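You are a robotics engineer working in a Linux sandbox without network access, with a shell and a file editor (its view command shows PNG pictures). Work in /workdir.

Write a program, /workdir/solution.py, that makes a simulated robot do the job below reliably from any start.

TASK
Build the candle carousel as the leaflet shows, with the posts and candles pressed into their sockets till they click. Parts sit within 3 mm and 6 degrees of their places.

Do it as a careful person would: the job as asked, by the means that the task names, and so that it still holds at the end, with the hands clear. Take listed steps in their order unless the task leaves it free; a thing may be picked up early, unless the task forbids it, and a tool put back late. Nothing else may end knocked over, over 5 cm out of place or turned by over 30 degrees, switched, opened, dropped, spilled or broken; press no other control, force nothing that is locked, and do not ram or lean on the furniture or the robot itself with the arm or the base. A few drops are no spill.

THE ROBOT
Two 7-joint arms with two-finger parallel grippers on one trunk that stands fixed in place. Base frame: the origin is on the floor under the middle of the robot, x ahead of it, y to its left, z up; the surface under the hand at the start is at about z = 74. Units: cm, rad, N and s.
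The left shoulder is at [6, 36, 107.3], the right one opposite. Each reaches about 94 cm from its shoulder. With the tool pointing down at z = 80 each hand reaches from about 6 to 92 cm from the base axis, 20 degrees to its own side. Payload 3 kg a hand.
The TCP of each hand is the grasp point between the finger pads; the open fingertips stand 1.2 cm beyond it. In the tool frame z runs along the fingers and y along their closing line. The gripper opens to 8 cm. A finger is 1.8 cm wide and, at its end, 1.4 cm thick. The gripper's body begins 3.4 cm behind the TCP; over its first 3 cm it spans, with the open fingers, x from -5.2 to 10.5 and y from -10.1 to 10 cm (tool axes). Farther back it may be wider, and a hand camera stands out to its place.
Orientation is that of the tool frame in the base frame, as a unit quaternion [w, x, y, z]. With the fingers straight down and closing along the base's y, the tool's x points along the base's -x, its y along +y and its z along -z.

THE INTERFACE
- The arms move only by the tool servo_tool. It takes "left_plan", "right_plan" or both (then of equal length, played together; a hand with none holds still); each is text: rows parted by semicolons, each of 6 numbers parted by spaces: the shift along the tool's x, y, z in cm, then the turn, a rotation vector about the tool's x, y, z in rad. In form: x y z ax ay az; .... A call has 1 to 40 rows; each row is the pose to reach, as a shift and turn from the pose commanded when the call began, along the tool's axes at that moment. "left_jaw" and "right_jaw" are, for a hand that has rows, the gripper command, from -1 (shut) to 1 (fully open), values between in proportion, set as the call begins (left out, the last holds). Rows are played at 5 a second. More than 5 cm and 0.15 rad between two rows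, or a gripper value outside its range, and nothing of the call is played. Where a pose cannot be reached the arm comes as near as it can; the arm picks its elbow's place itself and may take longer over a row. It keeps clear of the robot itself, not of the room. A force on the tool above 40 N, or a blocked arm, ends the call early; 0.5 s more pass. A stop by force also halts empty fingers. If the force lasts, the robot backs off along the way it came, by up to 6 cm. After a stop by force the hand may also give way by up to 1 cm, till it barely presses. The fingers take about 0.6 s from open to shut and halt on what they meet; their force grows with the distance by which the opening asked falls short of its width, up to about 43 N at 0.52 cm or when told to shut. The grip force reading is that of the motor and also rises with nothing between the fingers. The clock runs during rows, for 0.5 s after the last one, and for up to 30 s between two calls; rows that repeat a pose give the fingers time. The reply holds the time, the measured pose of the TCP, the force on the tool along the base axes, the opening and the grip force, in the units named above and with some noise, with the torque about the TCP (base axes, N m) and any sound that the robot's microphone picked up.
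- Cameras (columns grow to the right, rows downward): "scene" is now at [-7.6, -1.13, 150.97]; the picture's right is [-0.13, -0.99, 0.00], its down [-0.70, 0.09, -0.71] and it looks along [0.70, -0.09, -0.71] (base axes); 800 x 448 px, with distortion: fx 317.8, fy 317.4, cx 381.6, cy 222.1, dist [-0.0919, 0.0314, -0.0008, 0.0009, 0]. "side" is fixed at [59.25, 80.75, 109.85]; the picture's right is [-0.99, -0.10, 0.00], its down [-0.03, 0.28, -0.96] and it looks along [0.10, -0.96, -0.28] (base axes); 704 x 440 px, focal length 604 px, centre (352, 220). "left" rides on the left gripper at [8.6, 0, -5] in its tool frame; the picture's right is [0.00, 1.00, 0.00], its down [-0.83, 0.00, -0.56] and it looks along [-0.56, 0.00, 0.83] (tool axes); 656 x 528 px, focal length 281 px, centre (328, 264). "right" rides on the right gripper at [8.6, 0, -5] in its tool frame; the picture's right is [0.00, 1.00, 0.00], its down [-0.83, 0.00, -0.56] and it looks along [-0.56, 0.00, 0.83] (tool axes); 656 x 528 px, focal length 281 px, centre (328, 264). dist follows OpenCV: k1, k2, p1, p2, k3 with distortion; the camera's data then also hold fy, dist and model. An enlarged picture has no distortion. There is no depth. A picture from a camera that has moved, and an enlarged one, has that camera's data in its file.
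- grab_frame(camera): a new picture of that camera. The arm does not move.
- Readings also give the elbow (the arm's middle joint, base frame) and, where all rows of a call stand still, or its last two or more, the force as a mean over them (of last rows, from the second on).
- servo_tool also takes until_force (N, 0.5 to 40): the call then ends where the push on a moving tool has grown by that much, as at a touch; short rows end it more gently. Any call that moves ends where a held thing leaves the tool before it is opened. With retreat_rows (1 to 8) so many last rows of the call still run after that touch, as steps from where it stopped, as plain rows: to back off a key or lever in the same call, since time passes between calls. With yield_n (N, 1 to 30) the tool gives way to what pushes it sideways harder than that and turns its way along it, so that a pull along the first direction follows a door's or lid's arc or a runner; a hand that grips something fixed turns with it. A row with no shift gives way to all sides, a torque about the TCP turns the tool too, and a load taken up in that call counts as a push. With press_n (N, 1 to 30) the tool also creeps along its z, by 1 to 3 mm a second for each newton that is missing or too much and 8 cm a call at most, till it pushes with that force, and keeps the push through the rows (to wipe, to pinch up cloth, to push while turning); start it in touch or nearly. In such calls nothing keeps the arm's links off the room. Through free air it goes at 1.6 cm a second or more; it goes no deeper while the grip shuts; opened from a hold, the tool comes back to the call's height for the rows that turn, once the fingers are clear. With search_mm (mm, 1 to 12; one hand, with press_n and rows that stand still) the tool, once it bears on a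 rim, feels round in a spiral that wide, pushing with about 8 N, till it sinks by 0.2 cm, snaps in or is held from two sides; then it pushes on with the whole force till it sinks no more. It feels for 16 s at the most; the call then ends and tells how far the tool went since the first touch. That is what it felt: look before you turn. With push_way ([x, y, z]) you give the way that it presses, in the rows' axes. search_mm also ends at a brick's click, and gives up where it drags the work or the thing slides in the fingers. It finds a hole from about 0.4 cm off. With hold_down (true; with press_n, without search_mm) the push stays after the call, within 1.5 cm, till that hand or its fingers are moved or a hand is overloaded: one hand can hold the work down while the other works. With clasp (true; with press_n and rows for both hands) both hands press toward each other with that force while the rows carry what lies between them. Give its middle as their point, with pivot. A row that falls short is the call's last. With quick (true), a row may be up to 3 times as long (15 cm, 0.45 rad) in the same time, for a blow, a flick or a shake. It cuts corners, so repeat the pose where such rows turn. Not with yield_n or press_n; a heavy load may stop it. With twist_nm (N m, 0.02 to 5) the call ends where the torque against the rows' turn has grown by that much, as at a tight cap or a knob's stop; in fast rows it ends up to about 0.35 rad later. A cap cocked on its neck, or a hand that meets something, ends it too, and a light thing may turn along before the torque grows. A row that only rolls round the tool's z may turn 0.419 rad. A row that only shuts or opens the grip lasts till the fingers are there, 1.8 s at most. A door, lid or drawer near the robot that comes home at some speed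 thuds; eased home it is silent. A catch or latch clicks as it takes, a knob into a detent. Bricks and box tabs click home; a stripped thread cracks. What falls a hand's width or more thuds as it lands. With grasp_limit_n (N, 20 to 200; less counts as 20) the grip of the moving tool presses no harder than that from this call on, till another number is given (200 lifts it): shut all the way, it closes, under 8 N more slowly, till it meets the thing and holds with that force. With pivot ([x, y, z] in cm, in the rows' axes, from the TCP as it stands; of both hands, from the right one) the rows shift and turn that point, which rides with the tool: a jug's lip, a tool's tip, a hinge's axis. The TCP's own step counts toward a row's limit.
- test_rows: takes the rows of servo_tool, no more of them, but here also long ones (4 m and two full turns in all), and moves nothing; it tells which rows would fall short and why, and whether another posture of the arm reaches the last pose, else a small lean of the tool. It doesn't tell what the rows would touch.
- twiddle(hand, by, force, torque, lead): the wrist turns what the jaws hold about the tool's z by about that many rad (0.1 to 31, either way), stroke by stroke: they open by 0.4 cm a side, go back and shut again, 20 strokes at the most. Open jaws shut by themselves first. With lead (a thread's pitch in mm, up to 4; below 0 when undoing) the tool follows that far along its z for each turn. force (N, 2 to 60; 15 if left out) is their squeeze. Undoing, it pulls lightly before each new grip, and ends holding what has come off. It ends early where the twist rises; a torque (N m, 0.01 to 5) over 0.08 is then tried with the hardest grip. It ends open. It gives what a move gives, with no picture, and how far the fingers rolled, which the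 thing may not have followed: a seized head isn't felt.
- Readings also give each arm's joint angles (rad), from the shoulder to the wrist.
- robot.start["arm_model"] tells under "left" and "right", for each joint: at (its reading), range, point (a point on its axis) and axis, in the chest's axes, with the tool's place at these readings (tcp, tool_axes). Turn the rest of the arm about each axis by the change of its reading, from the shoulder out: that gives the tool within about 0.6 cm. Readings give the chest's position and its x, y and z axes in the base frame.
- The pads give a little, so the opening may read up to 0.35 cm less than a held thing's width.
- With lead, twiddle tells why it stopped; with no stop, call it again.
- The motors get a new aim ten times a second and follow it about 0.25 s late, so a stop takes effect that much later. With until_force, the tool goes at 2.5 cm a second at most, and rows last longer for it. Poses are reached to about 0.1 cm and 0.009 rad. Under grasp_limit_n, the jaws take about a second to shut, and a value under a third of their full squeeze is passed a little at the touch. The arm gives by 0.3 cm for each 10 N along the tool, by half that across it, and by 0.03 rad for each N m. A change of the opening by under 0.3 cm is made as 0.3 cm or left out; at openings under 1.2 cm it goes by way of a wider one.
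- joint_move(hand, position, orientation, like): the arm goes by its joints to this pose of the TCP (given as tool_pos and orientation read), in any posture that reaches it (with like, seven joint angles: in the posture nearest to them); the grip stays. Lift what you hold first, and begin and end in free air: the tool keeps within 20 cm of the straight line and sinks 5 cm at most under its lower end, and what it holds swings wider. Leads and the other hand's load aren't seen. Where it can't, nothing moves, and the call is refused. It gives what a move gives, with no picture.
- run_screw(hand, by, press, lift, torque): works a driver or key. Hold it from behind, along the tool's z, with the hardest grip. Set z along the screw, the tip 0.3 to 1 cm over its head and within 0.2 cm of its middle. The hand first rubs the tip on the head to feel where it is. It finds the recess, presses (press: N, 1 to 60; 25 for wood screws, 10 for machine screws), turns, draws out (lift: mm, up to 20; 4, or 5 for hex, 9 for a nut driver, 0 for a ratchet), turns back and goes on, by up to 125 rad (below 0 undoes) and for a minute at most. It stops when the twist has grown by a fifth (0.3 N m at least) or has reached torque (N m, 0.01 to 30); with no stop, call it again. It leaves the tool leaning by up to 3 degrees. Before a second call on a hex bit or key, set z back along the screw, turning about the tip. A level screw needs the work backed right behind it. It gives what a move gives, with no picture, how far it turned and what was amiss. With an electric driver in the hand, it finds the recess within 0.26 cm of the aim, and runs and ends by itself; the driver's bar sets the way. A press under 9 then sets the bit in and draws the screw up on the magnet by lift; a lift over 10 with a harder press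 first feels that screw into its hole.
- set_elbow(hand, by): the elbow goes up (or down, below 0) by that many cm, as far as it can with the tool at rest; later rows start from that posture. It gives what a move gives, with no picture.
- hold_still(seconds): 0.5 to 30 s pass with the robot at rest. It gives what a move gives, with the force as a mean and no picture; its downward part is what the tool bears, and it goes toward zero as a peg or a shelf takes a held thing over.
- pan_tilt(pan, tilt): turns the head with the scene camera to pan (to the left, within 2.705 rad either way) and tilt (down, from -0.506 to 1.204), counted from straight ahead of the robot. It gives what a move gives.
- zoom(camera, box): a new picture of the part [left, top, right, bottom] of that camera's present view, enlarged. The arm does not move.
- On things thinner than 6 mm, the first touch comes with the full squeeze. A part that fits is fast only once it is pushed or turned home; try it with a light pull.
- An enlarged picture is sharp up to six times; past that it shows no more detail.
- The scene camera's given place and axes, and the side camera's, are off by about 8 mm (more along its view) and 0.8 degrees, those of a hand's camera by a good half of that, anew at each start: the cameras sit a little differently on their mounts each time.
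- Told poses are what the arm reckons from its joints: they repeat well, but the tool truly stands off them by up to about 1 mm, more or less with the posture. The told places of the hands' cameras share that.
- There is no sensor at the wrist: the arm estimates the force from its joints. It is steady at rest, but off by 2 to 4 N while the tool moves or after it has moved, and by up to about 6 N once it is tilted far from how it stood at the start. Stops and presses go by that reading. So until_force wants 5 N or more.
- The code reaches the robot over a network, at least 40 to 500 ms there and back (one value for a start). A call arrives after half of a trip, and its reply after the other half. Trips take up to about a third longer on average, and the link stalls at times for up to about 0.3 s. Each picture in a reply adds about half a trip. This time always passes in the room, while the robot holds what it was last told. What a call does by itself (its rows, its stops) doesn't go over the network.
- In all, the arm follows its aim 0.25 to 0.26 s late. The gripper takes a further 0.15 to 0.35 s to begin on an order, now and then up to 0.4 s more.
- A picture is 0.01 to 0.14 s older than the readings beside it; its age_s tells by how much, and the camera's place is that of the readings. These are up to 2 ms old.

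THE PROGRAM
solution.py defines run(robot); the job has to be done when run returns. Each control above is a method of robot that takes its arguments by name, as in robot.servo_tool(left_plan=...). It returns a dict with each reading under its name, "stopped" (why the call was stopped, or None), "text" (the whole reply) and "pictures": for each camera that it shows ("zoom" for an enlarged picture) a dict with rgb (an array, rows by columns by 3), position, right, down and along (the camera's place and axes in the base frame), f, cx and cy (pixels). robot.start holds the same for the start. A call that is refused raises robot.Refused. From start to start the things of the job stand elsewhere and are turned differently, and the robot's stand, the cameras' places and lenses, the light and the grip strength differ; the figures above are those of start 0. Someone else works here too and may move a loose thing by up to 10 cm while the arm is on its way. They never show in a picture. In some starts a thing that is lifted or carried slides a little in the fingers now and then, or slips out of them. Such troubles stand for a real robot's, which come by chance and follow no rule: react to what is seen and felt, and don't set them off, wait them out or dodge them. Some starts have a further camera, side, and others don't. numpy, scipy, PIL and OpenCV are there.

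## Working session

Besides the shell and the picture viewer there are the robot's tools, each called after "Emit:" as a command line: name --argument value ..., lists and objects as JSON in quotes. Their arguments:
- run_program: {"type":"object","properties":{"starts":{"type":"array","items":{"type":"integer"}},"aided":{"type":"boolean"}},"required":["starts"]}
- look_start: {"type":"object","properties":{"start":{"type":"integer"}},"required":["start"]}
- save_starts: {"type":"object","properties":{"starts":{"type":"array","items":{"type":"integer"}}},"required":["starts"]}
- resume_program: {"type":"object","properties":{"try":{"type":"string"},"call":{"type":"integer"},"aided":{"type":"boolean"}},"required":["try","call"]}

Start 0 reads:
t: 0.0
left_tool_pos: [63.99, 25.16, 107.4]
left_orientation: [0.0, -0.001, 1.0, 0.0]
left_ft_force: [0.0, 0.0, 0.0]
left_torque: [0.0, 0.0, 0.0]
left_finger_gap: 7.99
left_gripper_force: 0.0
left_joint angles: [0.112, 0.126, 0.077, 1.902, -0.01, 1.114, 0.194]
left_elbow: [17.91, 33.99, 137.58]
right_tool_pos: [63.88, -25.23, 105.3]
right_orientation: [0.001, 0.0, 1.0, 0.0]
right_ft_force: [0.0, 0.0, 0.0]
right_torque: [0.0, 0.0, 0.0]
right_finger_gap: 7.99
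right_gripper_force: 0.0
right_joint angles: [0.101, 0.136, 0.087, 1.943, -0.014, 1.059, 0.194]
right_elbow: [18.3, -33.97, 137.51]
chest position: [-0.0, 0.01, 107.31]
chest axes: [[1.0, 0.0004, 0.0], [-0.0004, 1.0, 0.0], [0.0, 0.0, 1.0]]
head pan, tilt: [-0.127, 0.785]
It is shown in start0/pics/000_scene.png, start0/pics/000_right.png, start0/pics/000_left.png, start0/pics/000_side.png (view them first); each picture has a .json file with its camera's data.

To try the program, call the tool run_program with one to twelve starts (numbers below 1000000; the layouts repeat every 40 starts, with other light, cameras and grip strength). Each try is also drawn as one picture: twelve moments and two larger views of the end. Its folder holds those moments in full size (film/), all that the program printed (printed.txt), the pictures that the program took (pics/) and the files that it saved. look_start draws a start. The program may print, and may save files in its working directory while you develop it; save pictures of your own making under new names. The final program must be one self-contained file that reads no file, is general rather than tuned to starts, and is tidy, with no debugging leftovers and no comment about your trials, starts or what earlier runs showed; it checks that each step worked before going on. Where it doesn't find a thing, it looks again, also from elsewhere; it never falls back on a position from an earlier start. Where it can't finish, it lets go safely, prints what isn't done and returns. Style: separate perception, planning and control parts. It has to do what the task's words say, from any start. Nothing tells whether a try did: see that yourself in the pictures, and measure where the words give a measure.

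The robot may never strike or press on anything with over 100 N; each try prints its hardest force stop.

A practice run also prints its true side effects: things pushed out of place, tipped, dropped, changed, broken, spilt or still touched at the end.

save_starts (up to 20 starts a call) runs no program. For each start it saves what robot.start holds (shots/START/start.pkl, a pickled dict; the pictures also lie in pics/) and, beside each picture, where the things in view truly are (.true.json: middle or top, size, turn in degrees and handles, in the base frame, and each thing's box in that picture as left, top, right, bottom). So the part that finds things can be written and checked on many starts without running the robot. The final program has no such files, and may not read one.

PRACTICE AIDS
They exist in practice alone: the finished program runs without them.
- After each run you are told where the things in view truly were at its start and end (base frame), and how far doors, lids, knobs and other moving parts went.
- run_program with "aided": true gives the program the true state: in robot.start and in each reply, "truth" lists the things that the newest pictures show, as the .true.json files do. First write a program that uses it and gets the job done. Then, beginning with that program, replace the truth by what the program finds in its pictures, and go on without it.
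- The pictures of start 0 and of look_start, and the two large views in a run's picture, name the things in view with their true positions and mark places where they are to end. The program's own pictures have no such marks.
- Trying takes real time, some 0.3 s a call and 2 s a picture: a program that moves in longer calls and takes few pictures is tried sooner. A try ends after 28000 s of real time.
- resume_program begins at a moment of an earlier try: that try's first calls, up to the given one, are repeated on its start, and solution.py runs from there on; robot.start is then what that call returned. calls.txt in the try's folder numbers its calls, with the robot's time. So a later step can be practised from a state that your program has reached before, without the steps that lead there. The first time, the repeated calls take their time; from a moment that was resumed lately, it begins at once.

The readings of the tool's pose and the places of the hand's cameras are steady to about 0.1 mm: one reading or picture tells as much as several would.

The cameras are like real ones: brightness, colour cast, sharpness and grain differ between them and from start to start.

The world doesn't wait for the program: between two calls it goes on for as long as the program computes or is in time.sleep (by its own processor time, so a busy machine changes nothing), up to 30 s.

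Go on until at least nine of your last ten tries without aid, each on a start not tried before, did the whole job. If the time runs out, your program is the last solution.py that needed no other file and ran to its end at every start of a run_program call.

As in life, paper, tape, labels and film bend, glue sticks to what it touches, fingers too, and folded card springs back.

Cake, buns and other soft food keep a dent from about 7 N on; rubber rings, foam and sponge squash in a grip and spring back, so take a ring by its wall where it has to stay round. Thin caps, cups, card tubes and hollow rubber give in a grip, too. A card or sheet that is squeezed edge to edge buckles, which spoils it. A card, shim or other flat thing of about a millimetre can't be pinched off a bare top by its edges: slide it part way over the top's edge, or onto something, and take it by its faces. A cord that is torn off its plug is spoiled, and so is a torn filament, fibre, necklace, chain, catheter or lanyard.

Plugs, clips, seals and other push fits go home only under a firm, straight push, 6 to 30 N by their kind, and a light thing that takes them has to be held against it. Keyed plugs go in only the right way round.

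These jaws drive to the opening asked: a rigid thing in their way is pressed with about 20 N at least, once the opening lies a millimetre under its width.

```bash
cd /workdir; ls -laR . | head -50; for f in start0/pics/*.json; do echo $f; cat $f; echo; done; nproc; free -g; python3 -V
```

```text
.:
total 16
drwxr-xr-x  4 agent agent 4096 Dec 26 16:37 .
drwxr-xr-x 22 root  root  4096 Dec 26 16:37 ..
drwxr-xr-x  2 agent agent 4096 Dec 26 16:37 pics
drwxr-xr-x  3 agent agent 4096 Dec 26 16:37 start0

./pics:
total 8
drwxr-xr-x 2 agent agent 4096 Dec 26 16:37 .
drwxr-xr-x 4 agent agent 4096 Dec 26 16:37 ..

./start0:
total 12
drwxr-xr-x 3 agent agent 4096 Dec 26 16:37 .
drwxr-xr-x 4 agent agent 4096 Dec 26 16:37 ..
drwxr-xr-x 2 agent agent 4096 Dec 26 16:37 pics

./start0/pics:
total 2048
drwxr-xr-x 2 agent agent   4096 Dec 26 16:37 .
drwxr-xr-x 3 agent agent   4096 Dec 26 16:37 ..
-rw-r--r-- 1 agent agent    192 Jan  1  1970 000_left.json
-rw-r--r-- 1 agent agent 502991 Jan  1  1970 000_left.png
-rw-r--r-- 1 agent agent    194 Jan  1  1970 000_right.json
-rw-r--r-- 1 agent agent 528197 Jan  1  1970 000_right.png
-rw-r--r-- 1 agent agent    273 Jan  1  1970 000_scene.json
-rw-r--r-- 1 agent agent 507580 Jan  1  1970 000_scene.png
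-rw-r--r-- 1 agent agent    195 Jan  1  1970 000_side.json
-rw-r--r-- 1 agent agent 530257 Jan  1  1970 000_side.png
start0/pics/000_left.json
{"position": [55.34, 25.1, 112.47], "right": [-0.0013, 1.0, 0.0008], "down": [0.8262, 0.0006, 0.5633], "along": [0.5633, 0.0013, -0.8263], "f": 280.6, "cx": 328.0, "cy": 264.0, "age_s": 0.104}
start0/pics/000_right.json
{"position": [55.15, -25.21, 110.37], "right": [-0.0004, 1.0, 0.0009], "down": [0.8254, -0.0002, 0.5646], "along": [0.5646, 0.001, -0.8254], "f": 280.6, "cx": 328.0, "cy": 264.0, "age_s": 0.092}
start0/pics/000_scene.json
{"position": [-7.6, -1.13, 150.97], "right": [-0.1262, -0.992, 0.0], "down": [-0.7009, 0.0892, -0.7077], "along": [0.702, -0.0893, -0.7065], "f": 317.8, "cx": 381.6, "cy": 222.1, "fy": 317.4, "dist": [-0.0919, 0.0314, -0.0008, 0.0009, 0], "model": "radial", "age_s": 0.093}
start0/pics/000_side.json
{"position": [59.25, 80.75, 109.85], "right": [-0.9946, -0.1039, 0.0], "down": [-0.029, 0.2775, -0.9603], "along": [0.0998, -0.9551, -0.279], "f": 604.4, "cx": 352.0, "cy": 220.0, "age_s": 0.081}
2
               total        used        free      shared  buff/cache   available
Mem:               3           0           3           0           0           3
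Swap:              0           0           0
Python 3.13.15
```

View /workdir/start0/pics/000_scene.png

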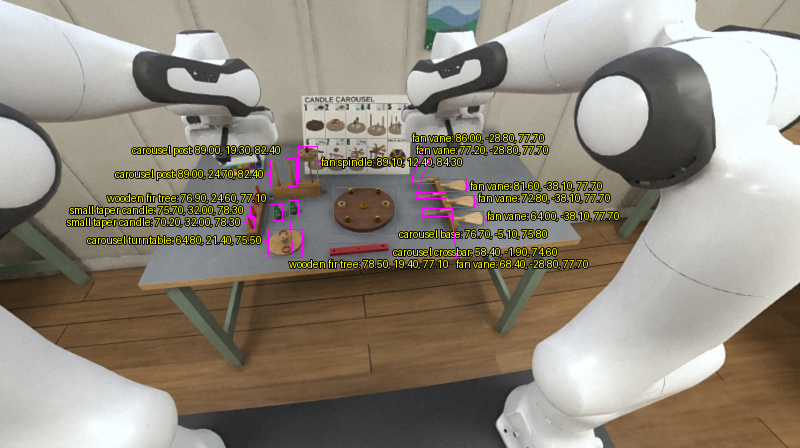

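View /workdir/start0/pics/000_right.png

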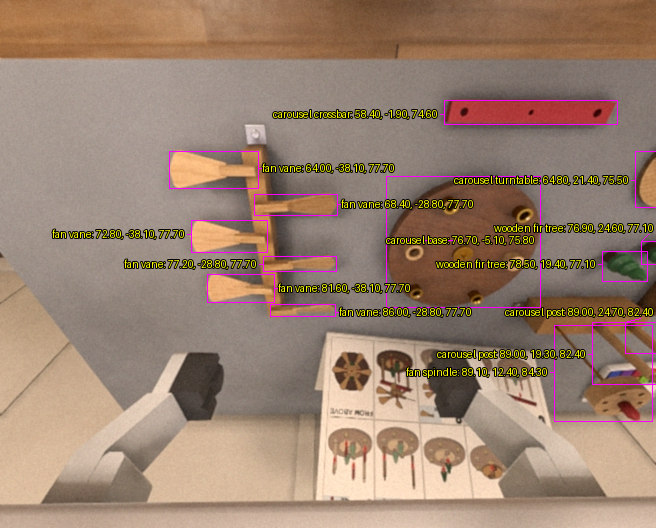

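View /workdir/start0/pics/000_left.png

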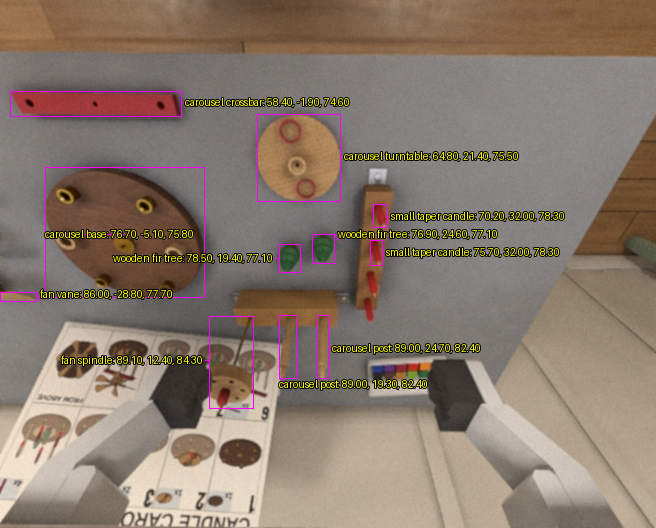

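View /workdir/start0/pics/000_side.png

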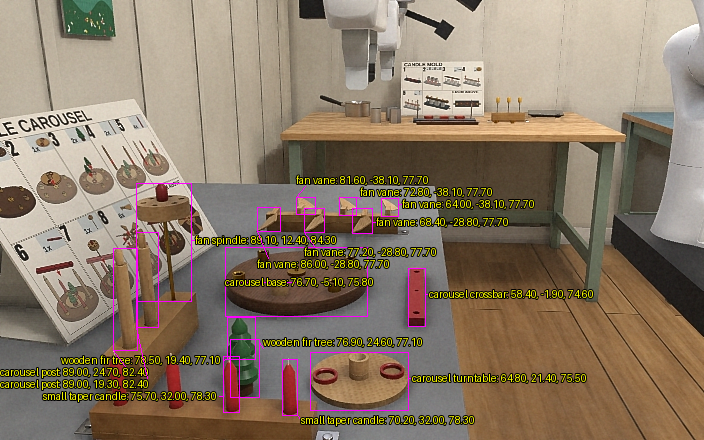

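```bash
cd /workdir; cat > solution.py <<'EOF'
import numpy as np, pickle
from PIL import Image
def run(robot):
    s = robot.start
    print({k:(v if k!='pictures' else list(v)) for k,v in s.items()})
    def sv(r,n):
        for k,p in r['pictures'].items():
            Image.fromarray(p['rgb']).save(f'{n}_{k}.png')
            print(n,k,{a:b for a,b in p.items() if a!='rgb'}, p['rgb'].shape)
    r = robot.zoom(camera='scene', box=[295,90,425,180]); sv(r,'a'); print(r['text'])
    r = robot.zoom(camera='side', box=[0,95,230,350]); sv(r,'b')
    r = robot.zoom(camera='right', box=[310,330,560,510]); sv(r,'c')
    r = robot.zoom(camera='left', box=[0,320,290,528]); sv(r,'d')
    r = robot.servo_tool(left_plan='0 0 1 0 0 0'); print(r['text']); sv(r,'e'); print({k:v for k,v in r.items() if k not in ('pictures','text')})
EOF
```

```text
(no output)
```

Emit:
run_program --starts '[0]' --aided true

```text
start 0: the program ran to its end; ended at 4 s after 5 calls; force stops 0; side effects: none; picture: runs/001_start0/film.png
truly, at the start (base frame, cm): carousel base middle [76.7, -5.1, 75.8], turned -97.0 degrees; carousel turntable middle [64.8, 21.4, 75.5], turned -77.0 degrees; wooden fir tree middle [76.9, 24.6, 77.1], turned 103.0 degrees; wooden fir tree middle [78.5, 19.4, 77.1], turned 95.0 degrees; carousel crossbar middle [58.4, -1.9, 74.6], turned -90.0 degrees; fan spindle middle [89.1, 12.4, 84.3], turned -90.0 degrees; fan vane middle [64.0, -38.1, 77.7], turned -90.0 degrees; fan vane middle [68.4, -28.8, 77.7], turned 90.0 degrees; fan vane middle [72.8, -38.1, 77.7], turned -90.0 degrees; fan vane middle [77.2, -28.8, 77.7], turned 90.0 degrees; fan vane middle [81.6, -38.1, 77.7], turned -90.0 degrees; fan vane middle [86.0, -28.8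, 77.7], turned 90.0 degrees; carousel post middle [89.0, 24.7, 82.4], turned 90.0 degrees; carousel post middle [89.0, 19.3, 82.4], turned 90.0 degrees; small taper candle middle [70.2, 32.0, 78.3], turned 90.0 degrees; small taper candle middle [75.7, 32.0, 78.3], turned 90.0 degrees
truly, at the end (base frame, cm): carousel base middle [76.7, -5.1, 75.8], turned -97.0 degrees; carousel turntable middle [64.8, 21.4, 75.5], turned -77.0 degrees; wooden fir tree middle [76.9, 24.6, 77.1], turned 103.0 degrees; wooden fir tree middle [78.5, 19.4, 77.1], turned 95.0 degrees; carousel crossbar middle [58.4, -1.9, 74.6], turned -90.0 degrees; fan spindle middle [89.1, 12.4, 84.3], turned -90.0 degrees; fan vane middle [64.0, -38.1, 77.7], turned -90.0 degrees; fan vane middle [68.4, -28.8, 77.7], turned 90.0 degrees; fan vane middle [72.8, -38.1, 77.7], turned -90.0 degrees; fan vane middle [77.2, -28.8, 77.7], turned 90.0 degrees; fan vane middle [81.6, -38.1, 77.7], turned -90.0 degrees; fan vane middle [86.0, -28.8, 77.7], turned 90.0 degrees; carousel post middle [89.0, 24.7, 82.4], turned 90.0 degrees; carousel post middle [89.0, 19.3, 82.4], turned 90.0 degrees; small taper candle middle [70.2, 32.0, 78.3], turned 90.0 degrees; small taper candle middle [75.7, 32.0, 78.3], turned 90.0 degrees
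ight_joint angles': [0.101, 0.136, 0.087, 1.943, -0.014, 1.059, 0.194], 'right_elbow': [18.3, -33.97, 137.51], "left joints allow a turn about the tool's z of": [3.84, -1.92], 'chest position': [-0.01, 0.01, 107.31], 'chest axes': [[1.0, 0.0, 0.0001], [0.0, 1.0, 0.0], [-0.0001, 0.0, 1.0]], 'head pan, tilt': [-0.127, 0.785], 'truth': [{'name': 'carousel base', 'centre': [76.7, -5.1, 75.8], 'size': [21.6, 21.6, 3.6], 'yaw': -97.0, 'tilt': 0, 'foot_top_z': [74.0, 77.6]}, {'name': 'carousel turntable', 'centre': [64.8, 21.4, 75.5], 'size': [10.8, 10.8, 3.0], 'yaw': -77.0, 'tilt': 0, 'foot_top_z': [74.0, 77.0]}, {'name': 'wooden fir tree', 'centre': [76.9, 24.6, 77.1], 'size': [3.2, 3.2, 6.2], 'yaw': 103.0, 'tilt': 0, 'foot_top_z': [74.0, 80.2]}, {'name': 'wooden fir tree', 'centre': [78.5, 19.4, 77.1], 'size': [3.2, 3.2, 6.2], 'yaw': 95.0, 'tilt': 0, 'foot_top_z': [74.0, 80.2]}, {'name': 'carousel crossbar', 'centre': [58.4, -1.9, 74.6], 'size': [18.4, 2.2, 1.2], 'yaw': -90.0, 'tilt': 0, 'foot_top_z': [74.0, 75.2]}, {'name': 'fan spindle', 'centre': [89.1, 12.4, 84.3], 'size': [6.2, 6.2, 19.1], 'yaw': -90.0, 'tilt': 1, 'foot_top_z': [74.7, 94.0]}, {'name': 'fan vane', 'centre': [64.0, -38.1, 77.7], 'size': [10.2, 3.8, 3.0], 'yaw': -90.0, 'tilt': 4, 'foot_top_z': [75.8, 79.5]}, {'name': 'fan vane', 'centre': [68.4, -28.8, 77.7], 'size': [10.2, 3.8, 3.0], 'yaw': 90.0, 'tilt': 4, 'foot_top_z': [75.8, 79.5]}, {'name': 'fan vane', 'centre': [72.8, -38.1, 77.7], 'size': [10.2, 3.8, 3.0], 'yaw': -90.0, 'tilt': 4, 'foot_top_z': [75.8, 79.5]}, {'name': 'fan vane', 'centre': [77.2, -28.8, 77.7], 'size': [10.2, 3.8, 3.0], 'yaw': 90.0, 'tilt': 4, 'foot_top_z': [75.8, 79.5]}, {'name': 'fan vane', 'centre': [81.6, -38.1, 77.7], 'size': [10.2, 3.8, 3.0], 'yaw': -90.0, 'tilt': 4, 'foot_top_z':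 [75.8, 79.5]}, {'name': 'fan vane', 'centre': [86.0, -28.8, 77.7], 'size': [10.2, 3.8, 3.0], 'yaw': 90.0, 'tilt': 4, 'foot_top_z': [75.8, 79.5]}, {'name': 'carousel post', 'centre': [89.0, 24.7, 82.4], 'size': [1.4, 1.4, 15.2], 'yaw': 90.0, 'tilt': 0, 'foot_top_z': [74.8, 90.0]}, {'name': 'carousel post', 'centre': [89.0, 19.3, 82.4], 'size': [1.4, 1.4, 15.2], 'yaw': 90.0, 'tilt': 0, 'foot_top_z': [74.8, 90.0]}, {'name': 'small taper candle', 'centre': [70.2, 32.0, 78.3], 'size': [1.2, 1.2, 7.0], 'yaw': 90.0, 'tilt': 0, 'foot_top_z': [74.8, 81.8]}, {'name': 'small taper candle', 'centre': [75.7, 32.0, 78.3], 'size': [1.2, 1.2, 7.0], 'yaw': 90.0, 'tilt': 0, 'foot_top_z': [74.8, 81.8]}]}
```

Emit:
save_starts --starts '[0,1,2,3,4,5,6,7,8,9,10,11,12,13,14,15,16,17,18,19]'

```text
shots/0: start.pkl, pics/000_scene.true.json, pics/000_right.true.json, pics/000_left.true.json, pics/000_side.true.json
shots/1: start.pkl, pics/000_scene.true.json, pics/000_right.true.json, pics/000_left.true.json, pics/000_side.true.json
shots/2: start.pkl, pics/000_scene.true.json, pics/000_right.true.json, pics/000_left.true.json, pics/000_side.true.json
shots/3: start.pkl, pics/000_scene.true.json, pics/000_right.true.json, pics/000_left.true.json, pics/000_side.true.json
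shots/4: start.pkl, pics/000_scene.true.json, pics/000_right.true.json, pics/000_left.true.json, pics/000_side.true.json
shots/5: start.pkl, pics/000_scene.true.json, pics/000_right.true.json, pics/000_left.true.json, pics/000_side.true.json
shots/6: start.pkl, pics/000_scene.true.json, pics/000_right.true.json, pics/000_left.true.json, pics/000_side.true.json
shots/7: start.pkl, pics/000_scene.true.json, pics/000_right.true.json, pics/000_left.true.json, pics/000_side.true.json
shots/8: start.pkl, pics/000_scene.true.json, pics/000_right.true.json, pics/000_left.true.json, pics/000_side.true.json
shots/9: start.pkl, pics/000_scene.true.json, pics/000_right.true.json, pics/000_left.true.json, pics/000_side.true.json
shots/10: start.pkl, pics/000_scene.true.json, pics/000_right.true.json, pics/000_left.true.json, pics/000_side.true.json
shots/11: start.pkl, pics/000_scene.true.json, pics/000_right.true.json, pics/000_left.true.json, pics/000_side.true.json
shots/12: start.pkl, pics/000_scene.true.json, pics/000_right.true.json, pics/000_left.true.json, pics/000_side.true.json
shots/13: start.pkl, pics/000_scene.true.json, pics/000_right.true.json, pics/000_left.true.json, pics/000_side.true.json
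shots/14: start.pkl, pics/000_scene.true.json, pics/000_right.true.json, pics/000_left.true.json, pics/000_side.true.json
shots/15: start.pkl, pics/000_scene.true.json, pics/000_right.true.json, pics/000_left.true.json, pics/000_side.true.json
shots/16: start.pkl, pics/000_scene.true.json, pics/000_right.true.json, pics/000_left.true.json, pics/000_side.true.json
shots/17: start.pkl, pics/000_scene.true.json, pics/000_right.true.json, pics/000_left.true.json, pics/000_side.true.json
shots/18: start.pkl, pics/000_scene.true.json, pics/000_right.true.json, pics/000_left.true.json, pics/000_side.true.json
shots/19: start.pkl, pics/000_scene.true.json, pics/000_right.true.json, pics/000_left.true.json, pics/000_side.true.json
```

```bash
cd /workdir; ls -R runs/001_start0; cut -c1-6000 runs/001_start0/printed.txt | head -60; cat runs/001_start0/calls.txt; cat shots/0/pics/000_scene.true.json | head -c 3000
```

```text
runs/001_start0:
a_zoom.png
b_zoom.png
c_zoom.png
calls.txt
d_zoom.png
film
film.png
pics
printed.txt
solution.py

runs/001_start0/film:
00_0s.png
01_0s.png
02_0s.png
03_0s.png
04_0s.png
05_0s.png
06_4s.png
07_4s.png
08_4s.png
09_4s.png
10_4s.png
11_4s.png

runs/001_start0/pics:
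000_left.json
000_left.png
000_right.json
000_right.png
000_scene.json
000_scene.png
000_side.json
000_side.png
001_zoom.json
001_zoom.png
002_zoom.json
002_zoom.png
003_zoom.json
003_zoom.png
004_zoom.json
004_zoom.png
{'stopped': None, 'text': 't: 0.0\nleft_tool_pos: [63.99, 25.16, 107.4]\nleft_orientation: [0.0, -0.001, 1.0, 0.0]\nleft_ft_force: [0.0, 0.0, 0.0]\nleft_torque: [0.0, 0.0, 0.0]\nleft_finger_gap: 7.99\nleft_gripper_force: 0.0\nleft_joint angles: [0.112, 0.126, 0.077, 1.902, -0.01, 1.114, 0.194]\nleft_elbow: [17.91, 33.99, 137.58]\nright_tool_pos: [63.88, -25.23, 105.3]\nright_orientation: [0.001, 0.0, 1.0, 0.0]\nright_ft_force: [0.0, 0.0, 0.0]\nright_torque: [0.0, 0.0, 0.0]\nright_finger_gap: 7.99\nright_gripper_force: 0.0\nright_joint angles: [0.101, 0.136, 0.087, 1.943, -0.014, 1.059, 0.194]\nright_elbow: [18.3, -33.97, 137.51]\nchest position: [-0.0, 0.01, 107.31]\nchest axes: [[1.0, 0.0004, 0.0], [-0.0004, 1.0, 0.0], [0.0, 0.0, 1.0]]\nhead pan, tilt: [-0.127, 0.785]', 't': 0.0, 'left_tool_pos': [63.99, 25.16, 107.4], 'left_orientation': [0.0, -0.001, 1.0, 0.0], 'left_ft_force': [0.0, 0.0, 0.0], 'left_torque': [0.0, 0.0, 0.0], 'left_finger_gap': 7.99, 'left_gripper_force': 0.0, 'left_joint angles': [0.112, 0.126, 0.077, 1.902, -0.01, 1.114, 0.194], 'left_elbow': [17.91, 33.99, 137.58], 'right_tool_pos': [63.88, -25.23, 105.3], 'right_orientation': [0.001, 0.0, 1.0, 0.0], 'right_ft_force': [0.0, 0.0, 0.0], 'right_torque': [0.0, 0.0, 0.0], 'right_finger_gap': 7.99, 'right_gripper_force': 0.0, 'right_joint angles': [0.101, 0.136, 0.087, 1.943, -0.014, 1.059, 0.194], 'right_elbow': [18.3, -33.97, 137.51], 'chest position': [-0.0, 0.01, 107.31], 'chest axes': [[1.0, 0.0004, 0.0], [-0.0004, 1.0, 0.0], [0.0, 0.0, 1.0]], 'head pan, tilt': [-0.127, 0.785], 'truth':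 [{'name': 'carousel base', 'centre': [76.7, -5.1, 75.8], 'size': [21.6, 21.6, 3.6], 'yaw': -97.0, 'tilt': 0, 'foot_top_z': [74.0, 77.6]}, {'name': 'carousel turntable', 'centre': [64.8, 21.4, 75.5], 'size': [10.8, 10.8, 3.0], 'yaw': -77.0, 'tilt': 0, 'foot_top_z': [74.0, 77.0]}, {'name': 'wooden fir tree', 'centre': [76.9, 24.6, 77.1], 'size': [3.2, 3.2, 6.2], 'yaw': 103.0, 'tilt': 0, 'foot_top_z': [74.0, 80.2]}, {'name': 'wooden fir tree', 'centre': [78.5, 19.4, 77.1], 'size': [3.2, 3.2, 6.2], 'yaw': 95.0, 'tilt': 0, 'foot_top_z': [74.0, 80.2]}, {'name': 'carousel crossbar', 'centre': [58.4, -1.9, 74.6], 'size': [18.4, 2.2, 1.2], 'yaw': -90.0, 'tilt': 0, 'foot_top_z': [74.0, 75.2]}, {'name': 'fan spindle', 'centre': [89.1, 12.4, 84.3], 'size': [6.2, 6.2, 19.1], 'yaw': -90.0, 'tilt': 1, 'foot_top_z': [74.7, 94.0]}, {'name': 'fan vane', 'centre': [64.0, -38.1, 77.7], 'size': [10.2, 3.8, 3.0], 'yaw': -90.0, 'tilt': 4, 'foot_top_z': [75.8, 79.5]}, {'name': 'fan vane', 'centre': [68.4, -28.8, 77.7], 'size': [10.2, 3.8, 3.0], 'yaw': 90.0, 'tilt': 4, 'foot_top_z': [75.8, 79.5]}, {'name': 'fan vane', 'centre': [72.8, -38.1, 77.7], 'size': [10.2, 3.8, 3.0], 'yaw': -90.0, 'tilt': 4, 'foot_top_z': [75.8, 79.5]}, {'name': 'fan vane', 'centre': [77.2, -28.8, 77.7], 'size': [10.2, 3.8, 3.0], 'yaw': 90.0, 'tilt': 4, 'foot_top_z': [75.8, 79.5]}, {'name': 'fan vane', 'centre': [81.6, -38.1, 77.7], 'size': [10.2, 3.8, 3.0], 'yaw': -90.0, 'tilt': 4, 'foot_top_z': [75.8, 79.5]}, {'name': 'fan vane', 'centre': [86.0, -28.8, 77.7], 'size': [10.2, 3.8, 3.0], 'yaw': 90.0, 'tilt': 4, 'foot_top_z': [75.8, 79.5]}, {'name': 'carousel post', 'centre': [89.0, 24.7, 82.4], 'size': [1.4, 1.4, 15.2], 'yaw': 90.0, 'tilt': 0, 'foot_top_z': [74.8, 90.0]}, {'name': 'carousel post', 'centre': [89.0, 19.3,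 82.4], 'size': [1.4, 1.4, 15.2], 'yaw': 90.0, 'tilt': 0, 'foot_top_z': [74.8, 90.0]}, {'name': 'small taper candle', 'centre': [70.2, 32.0, 78.3], 'size': [1.2, 1.2, 7.0], 'yaw': 90.0, 'tilt': 0, 'foot_top_z': [74.8, 81.8]}, {'name': 'small taper candle', 'centre': [75.7, 32.0, 78.3], 'size': [1.2, 1.2, 7.0], 'yaw': 90.0, 'tilt': 0, 'foot_top_z': [74.8, 81.8]}], 'pictures': ['scene', 'right', 'left', 'side'], 'arm_model': {'left': {'at': [0.11205, 0.12497, 0.07662, 1.90311, -0.01047, 1.11369, 0.19338], 'range': [[-2.86234, 2.86234], [-1.72788, 1.72788], [-2.86234, 2.86234], [0.10472, 3.03687], [-2.86234, 2.86234], [-0.57596, 3.12414], [-3.64774, 2.07694]], 'point': [[6.0, 36.0, 0.0], [6.0, 36.0, 0.0], [9.91, 35.56, 31.35], [17.95, 34.02, 30.33], [55.36, 26.8, 20.79], [55.36, 26.8, 20.79], [64.0, 25.12, 10.09]], 'axis': [[0.0, 0.0, -1.0], [0.1119, 0.9937, 0.0], [-0.1238, 0.0139, -0.9922], [0.187, 0.9823, -0.0095], [-0.8808, 0.172, 0.4412], [0.1916, 0.9815, -0.0001], [-0.0001, 0.0001, 1.0]], 'slides': [False, False, False, False, False, False, False], 'tcp': [64.0, 25.11, 0.09], 'tool_axes': [[-1.0, -0.0006, -0.0001], [-0.0006, 1.0, -0.0001], [0.0001, -0.0001, -1.0]]}, 'right': {'at': [0.10053, 0.13701, 0.08692, 1.94325, -0.01396, 1.05994, 0.19356], 'range': [[-2.86234, 2.86234], [-1.72788, 1.72788], [-2.86234, 2.86234], [0.10472, 3.03687], [-2.86234, 2.86234], [-0.57596, 3.12414], [-3.64774, 2.07694]], 'point': [[6.0, -36.0, 0.0], [6.0, -36.0, 0.0], [10.29, -35.57, 31.3], [18.32, -34.04, 30.18], [55.2, -26.93, 18.68], [55.2, -26.93, 18.68], [63.85, -25.23, 8.0]], 'axis': [[0.0, 0.0, 1.0], [-0.1004, 0.9949, 0.0], [0.1358, 0.0137, 0.9906], [-0.1857, 0.9825, 0.0119], [0.857, 0.1678, -0.4872], [-0.1924, 0.9813, -0.0003], [0.002, 0.0, -1.0]], 'slides': [False, False, False, False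, False, False, False], 'tcp': [63.87, -25.23, -2.0], 'tool_axes': [[-1.0, -0.0001, -0.002], [-0.0001, 1.0, 0.0], [0.002, 0.0, -1.0]]}}}
a zoom {'position': array([ -7.6 ,  -1.12, 150.97]), 'right': array([-0.1266, -0.992 ,  0.    ]), 'down': array([-0.7008,  0.0895, -0.7077]), 'along': array([ 0.702 , -0.0896, -0.7065]), 'f': 1533.0, 'cx': 507.3, 'cy': 651.4, 'age_s': 0.099} (448, 800, 3)
4.82 times; it has an f, cx and cy of its own
b zoom {'position': array([ 59.25,  80.75, 109.85]), 'right': array([-0.9946, -0.1039,  0.    ]), 'down': array([-0.029 ,  0.2775, -0.9603]), 'along': array([ 0.0998, -0.9551, -0.279 ]), 'f': 1043.0, 'cx': 607.4, 'cy': 215.7, 'age_s': 0.086} (440, 704, 3)
c zoom {'position': array([ 55.14, -25.23, 110.38]), 'right': array([-3.e-04,  1.e+00,  1.e-03]), 'down': array([ 8.254e-01, -3.000e-04,  5.646e-01]), 'along': array([ 0.5646,  0.001 , -0.8254]), 'f': 736.3, 'cx': 47.2, 'cy': -145.3, 'age_s': 0.093} (528, 656, 3)
d zoom {'position': array([ 55.35,  25.08, 112.46]), 'right': array([-1.4e-03,  1.0e+00,  7.0e-04]), 'down': array([8.263e-01, 7.000e-04, 5.633e-01]), 'along': array([ 0.5633,  0.0014, -0.8263]), 'f': 634.7, 'cx': 742.0, 'cy': -69.2, 'age_s': 0.113} (528, 656, 3)
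t: 3.9
left_tool_pos: [64.0, 25.12, 106.42]
left_orientation: [0.0, -0.001, 1.0, 0.0]
left_ft_force: [-0.2, -0.5, 0.0]
left_torque: [-0.02, -0.21, 0.0]
left_finger_gap: 7.99
left_gripper_force: 0.0
left_joint angles: [0.112, 0.133, 0.077, 1.918, -0.01, 1.091, 0.194]
left_elbow: [18.21, 33.99, 137.5]
right_tool_pos: [63.86, -25.25, 105.31]
right_orientation: [0.001, 0.0, 1.0, 0.0]
right_ft_force: [-0.2, -0.3, 0.1]
right_torque: [0.06, -0.04, 0.01]
right_finger_gap: 7.99
right_gripper_force: 0.1
right_joint angles: [0.101, 0.136, 0.087, 1.943, -0.014, 1.059, 0.194]
right_elbow: [18.3, -33.97, 137.51]
left joints allow a turn about the tool's z of: [3.84, -1.92]
chest position: [-0.01, 0.01, 107.31]
chest axes: [[1.0, 0.0, 0.0001], [0.0, 1.0, 0.0], [-0.0001, 0.0, 1.0]]
head pan, tilt: [-0.127, 0.785]
{'stopped': None, 't': 3.9, 'left_tool_pos': [64.0, 25.12, 106.42], 'left_orientation': [0.0, -0.001, 1.0, 0.0], 'left_ft_force': [-0.2, -0.5, 0.0], 'left_torque': [-0.02, -0.21, 0.0], 'left_finger_gap': 7.99, 'left_gripper_force': 0.0, 'left_joint angles': [0.112, 0.133, 0.077, 1.918, -0.01, 1.091, 0.194], 'left_elbow': [18.21, 33.99, 137.5], 'right_tool_pos': [63.86, -25.25, 105.31], 'right_orientation': [0.001, 0.0, 1.0, 0.0], 'right_ft_force': [-0.2, -0.3, 0.1], 'right_torque': [0.06, -0.04, 0.01], 'right_finger_gap': 7.99, 'right_gripper_force': 0.1, 'right_joint angles': [0.101, 0.136, 0.087, 1.943, -0.014, 1.059, 0.194], 'right_elbow': [18.3, -33.97, 137.51], "left joints allow a turn about the tool's z of": [3.84, -1.92], 'chest position': [-0.01, 0.01, 107.31], 'chest axes': [[1.0, 0.0, 0.0001], [0.0, 1.0, 0.0], [-0.0001, 0.0, 1.0]], 'head pan, tilt': [-0.127, 0.785], 'truth': [{'name': 'carousel base', 'centre': [76.7, -5.1, 75.8], 'size': [21.6, 21.6, 3.6], 'yaw': -97.0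, 'tilt': 0, 'foot_top_z': [74.0, 77.6]}, {'name': 'carousel turntable', 'centre': [64.8, 21.4, 75.5], 'size': [10.8, 10.8, 3.0], 'yaw': -77.0, 'tilt': 0, 'foot_top_z': [74.0, 77.0]}, {'name': 'wooden fir tree', 'centre': [76.9, 24.6, 77.1], 'size': [3.2, 3.2, 6.2], 'yaw': 103.0, 'tilt': 0, 'foot_top_z': [74.0, 80.2]}, {'name': 'wooden fir tree', 'centre': [78.5, 19.4, 77.1], 'size': [3.2, 3.2, 6.2], 'yaw': 95.0, 'tilt': 0, 'foot_top_z': [74.0, 80.2]}, {'name': 'carousel crossbar', 'centre': [58.4, -1.9, 74.6], 'size': [18.4, 2.2, 1.2], 'yaw': -90.0, 'tilt': 0, 'foot_top_z': [74.0, 75.2]}, {'name': 'fan spindle', 'centre': [89.1, 12.4, 84.3], 'size': [6.2, 6.2, 19.1], 'yaw': -90.0, 'tilt': 1, 'foot_top_z': [74.7, 94.0]}, {'name': 'fan vane', 'centre': [64.0, -38.1, 77.7], 'size': [10.2, 3.8, 3.0], 'yaw': -90.0, 'tilt': 4, 'foot_top_z': [75.8, 79.5]}, {'name': 'fan vane', 'centre': [68.4, -28.8, 77.7], 'size': [10.2, 3.8, 3.0], 'yaw': 90.0, 'tilt': 4, 'foot_top_z': [75.8, 79.5]}, {'name': 'fan vane', 'centre': [72.8, -38.1, 77.7], 'size': [10.2, 3.8, 3.0], 'yaw': -90.0, 'tilt': 4, 'foot_top_z': [75.8, 79.5]}, {'name': 'fan vane', 'centre': [77.2, -28.8, 77.7], 'size': [10.2, 3.8, 3.0], 'yaw': 90.0, 'tilt': 4, 'foot_top_z': [75.8, 79.5]}, {'name': 'fan vane', 'centre': [81.6, -38.1, 77.7], 'size': [10.2, 3.8, 3.0], 'yaw': -90.0, 'tilt': 4, 'foot_top_z': [75.8, 79.5]}, {'name': 'fan vane', 'centre': [86.0, -28.8, 77.7], 'size': [10.2, 3.8, 3.0], 'yaw': 90.0, 'tilt': 4, 'foot_top_z': [75.8, 79.5]}, {'name': 'carousel post', 'centre': [89.0, 24.7, 82.4], 'size': [1.4, 1.4, 15.2], 'yaw': 90.0, 'tilt': 0, 'foot_top_z': [74.8, 90.0]}, {'name': 'carousel post', 'centre': [89.0, 19.3, 82.4], 'size': [1.4, 1.4, 15.2], 'yaw': 90.0, 'tilt': 0, 'foot_top_z': [74.8, 90.0]}, {'name': 'small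 taper candle', 'centre': [70.2, 32.0, 78.3], 'size': [1.2, 1.2, 7.0], 'yaw': 90.0, 'tilt': 0, 'foot_top_z': [74.8, 81.8]}, {'name': 'small taper candle', 'centre': [75.7, 32.0, 78.3], 'size': [1.2, 1.2, 7.0], 'yaw': 90.0, 'tilt': 0, 'foot_top_z': [74.8, 81.8]}]}
1 0.2 s zoom
2 1.0 s zoom
3 1.7 s zoom
4 2.4 s zoom
5 3.9 s servo_tool
{"time_s": 0.0, "things": [{"name": "carousel base", "centre": [76.7, -5.1, 75.8], "size": [21.6, 21.6, 3.6], "yaw": -97.0, "tilt": 0, "foot_top_z": [74.0, 77.6], "box": [333, 187, 395, 233]}, {"name": "carousel turntable", "centre": [64.8, 21.4, 75.5], "size": [10.8, 10.8, 3.0], "yaw": -77.0, "tilt": 0, "foot_top_z": [74.0, 77.0], "box": [268, 229, 302, 257]}, {"name": "wooden fir tree", "centre": [76.9, 24.6, 77.1], "size": [3.2, 3.2, 6.2], "yaw": 103.0, "tilt": 0, "foot_top_z": [74.0, 80.2], "box": [273, 204, 282, 220]}, {"name": "wooden fir tree", "centre": [78.5, 19.4, 77.1], "size": [3.2, 3.2, 6.2], "yaw": 95.0, "tilt": 0, "foot_top_z": [74.0, 80.2], "box": [289, 200, 298, 215]}, {"name": "carousel crossbar", "centre": [58.4, -1.9, 74.6], "size": [18.4, 2.2, 1.2], "yaw": -90.0, "tilt": 0, "foot_top_z": [74.0, 75.2], "box": [329, 243, 389, 257]}, {"name": "fan spindle", "centre": [89.1, 12.4, 84.3], "size": [6.2, 6.2, 19.1], "yaw": -90.0, "tilt": 1, "foot_top_z": [74.7, 94.0], "box": [298, 146, 317, 183]}, {"name": "fan vane", "centre": [64.0, -38.1, 77.7], "size": [10.2, 3.8, 3.0], "yaw": -90.0, "tilt": 4, "foot_top_z": [75.8, 79.5], "box": [453, 211, 483, 225]}, {"name": "fan vane", "centre": [68.4, -28.8, 77.7], "size": [10.2, 3.8, 3.0], "yaw": 90.0, "tilt": 4, "foot_top_z": [75.8, 79.5], "box": [422, 208, 452, 216]}, {"name": "fan vane", "centre": [72.8, -38.1, 77.7], "size": [10.2, 3.8, 3.0], "yaw": -90.0, "tilt": 4, "foot_top_z": [75.8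, 79.5], "box": [445, 195, 474, 207]}, {"name": "fan vane", "centre": [77.2, -28.8, 77.7], "size": [10.2, 3.8, 3.0], "yaw": 90.0, "tilt": 4, "foot_top_z": [75.8, 79.5], "box": [416, 192, 445, 198]}, {"name": "fan vane", "centre": [81.6, -38.1, 77.7], "size": [10.2, 3.8, 3.0], "yaw": -90.0, "tilt": 4, "foot_top_z": [75.8, 79.5], "box": [439, 179, 466, 191]}, {"name": "fan vane", "centre": [86.0, -28.8, 77.7], "size": [10.2, 3.8, 3.0], "yaw": 90.0, "tilt": 4, "foot_top_z": [75.8, 79.5], "box": [412, 177, 439, 183]}, {"name": "carousel post", "centre": [89.0, 24.7, 82.4], "size": [1.4, 1.4, 15.2], "yaw": 90.0, "tilt": 0, "foot_top_z": [74.8, 90.0], "box": [270, 159, 281, 187]}, {"name": "carousel post", "centre": [89.0, 19.3, 82.4], "size": [1.4, 1.4, 15.2], "yaw": 90.0, "tilt": 0, "foot_top_z": [74.8, 90.0], "box": [287, 158, 296, 186]}, {"name": "small taper candle", "centre": [70.2, 32.0, 78.3], "size": [1.2, 1.2, 7.0], "yaw": 90.0, "tilt": 0, "foot_top_z": [74.8, 81.8], "box": [247, 216, 254, 229]}, {"name": "small taper candle", "centre": [75.7, 32.0, 78.3], "size": [1.2, 1.2, 7.0], "yaw": 90.0, "tilt": 0, "foot_top_z": [74.8, 81.8], "box": [250, 205, 257, 218]}]}
```

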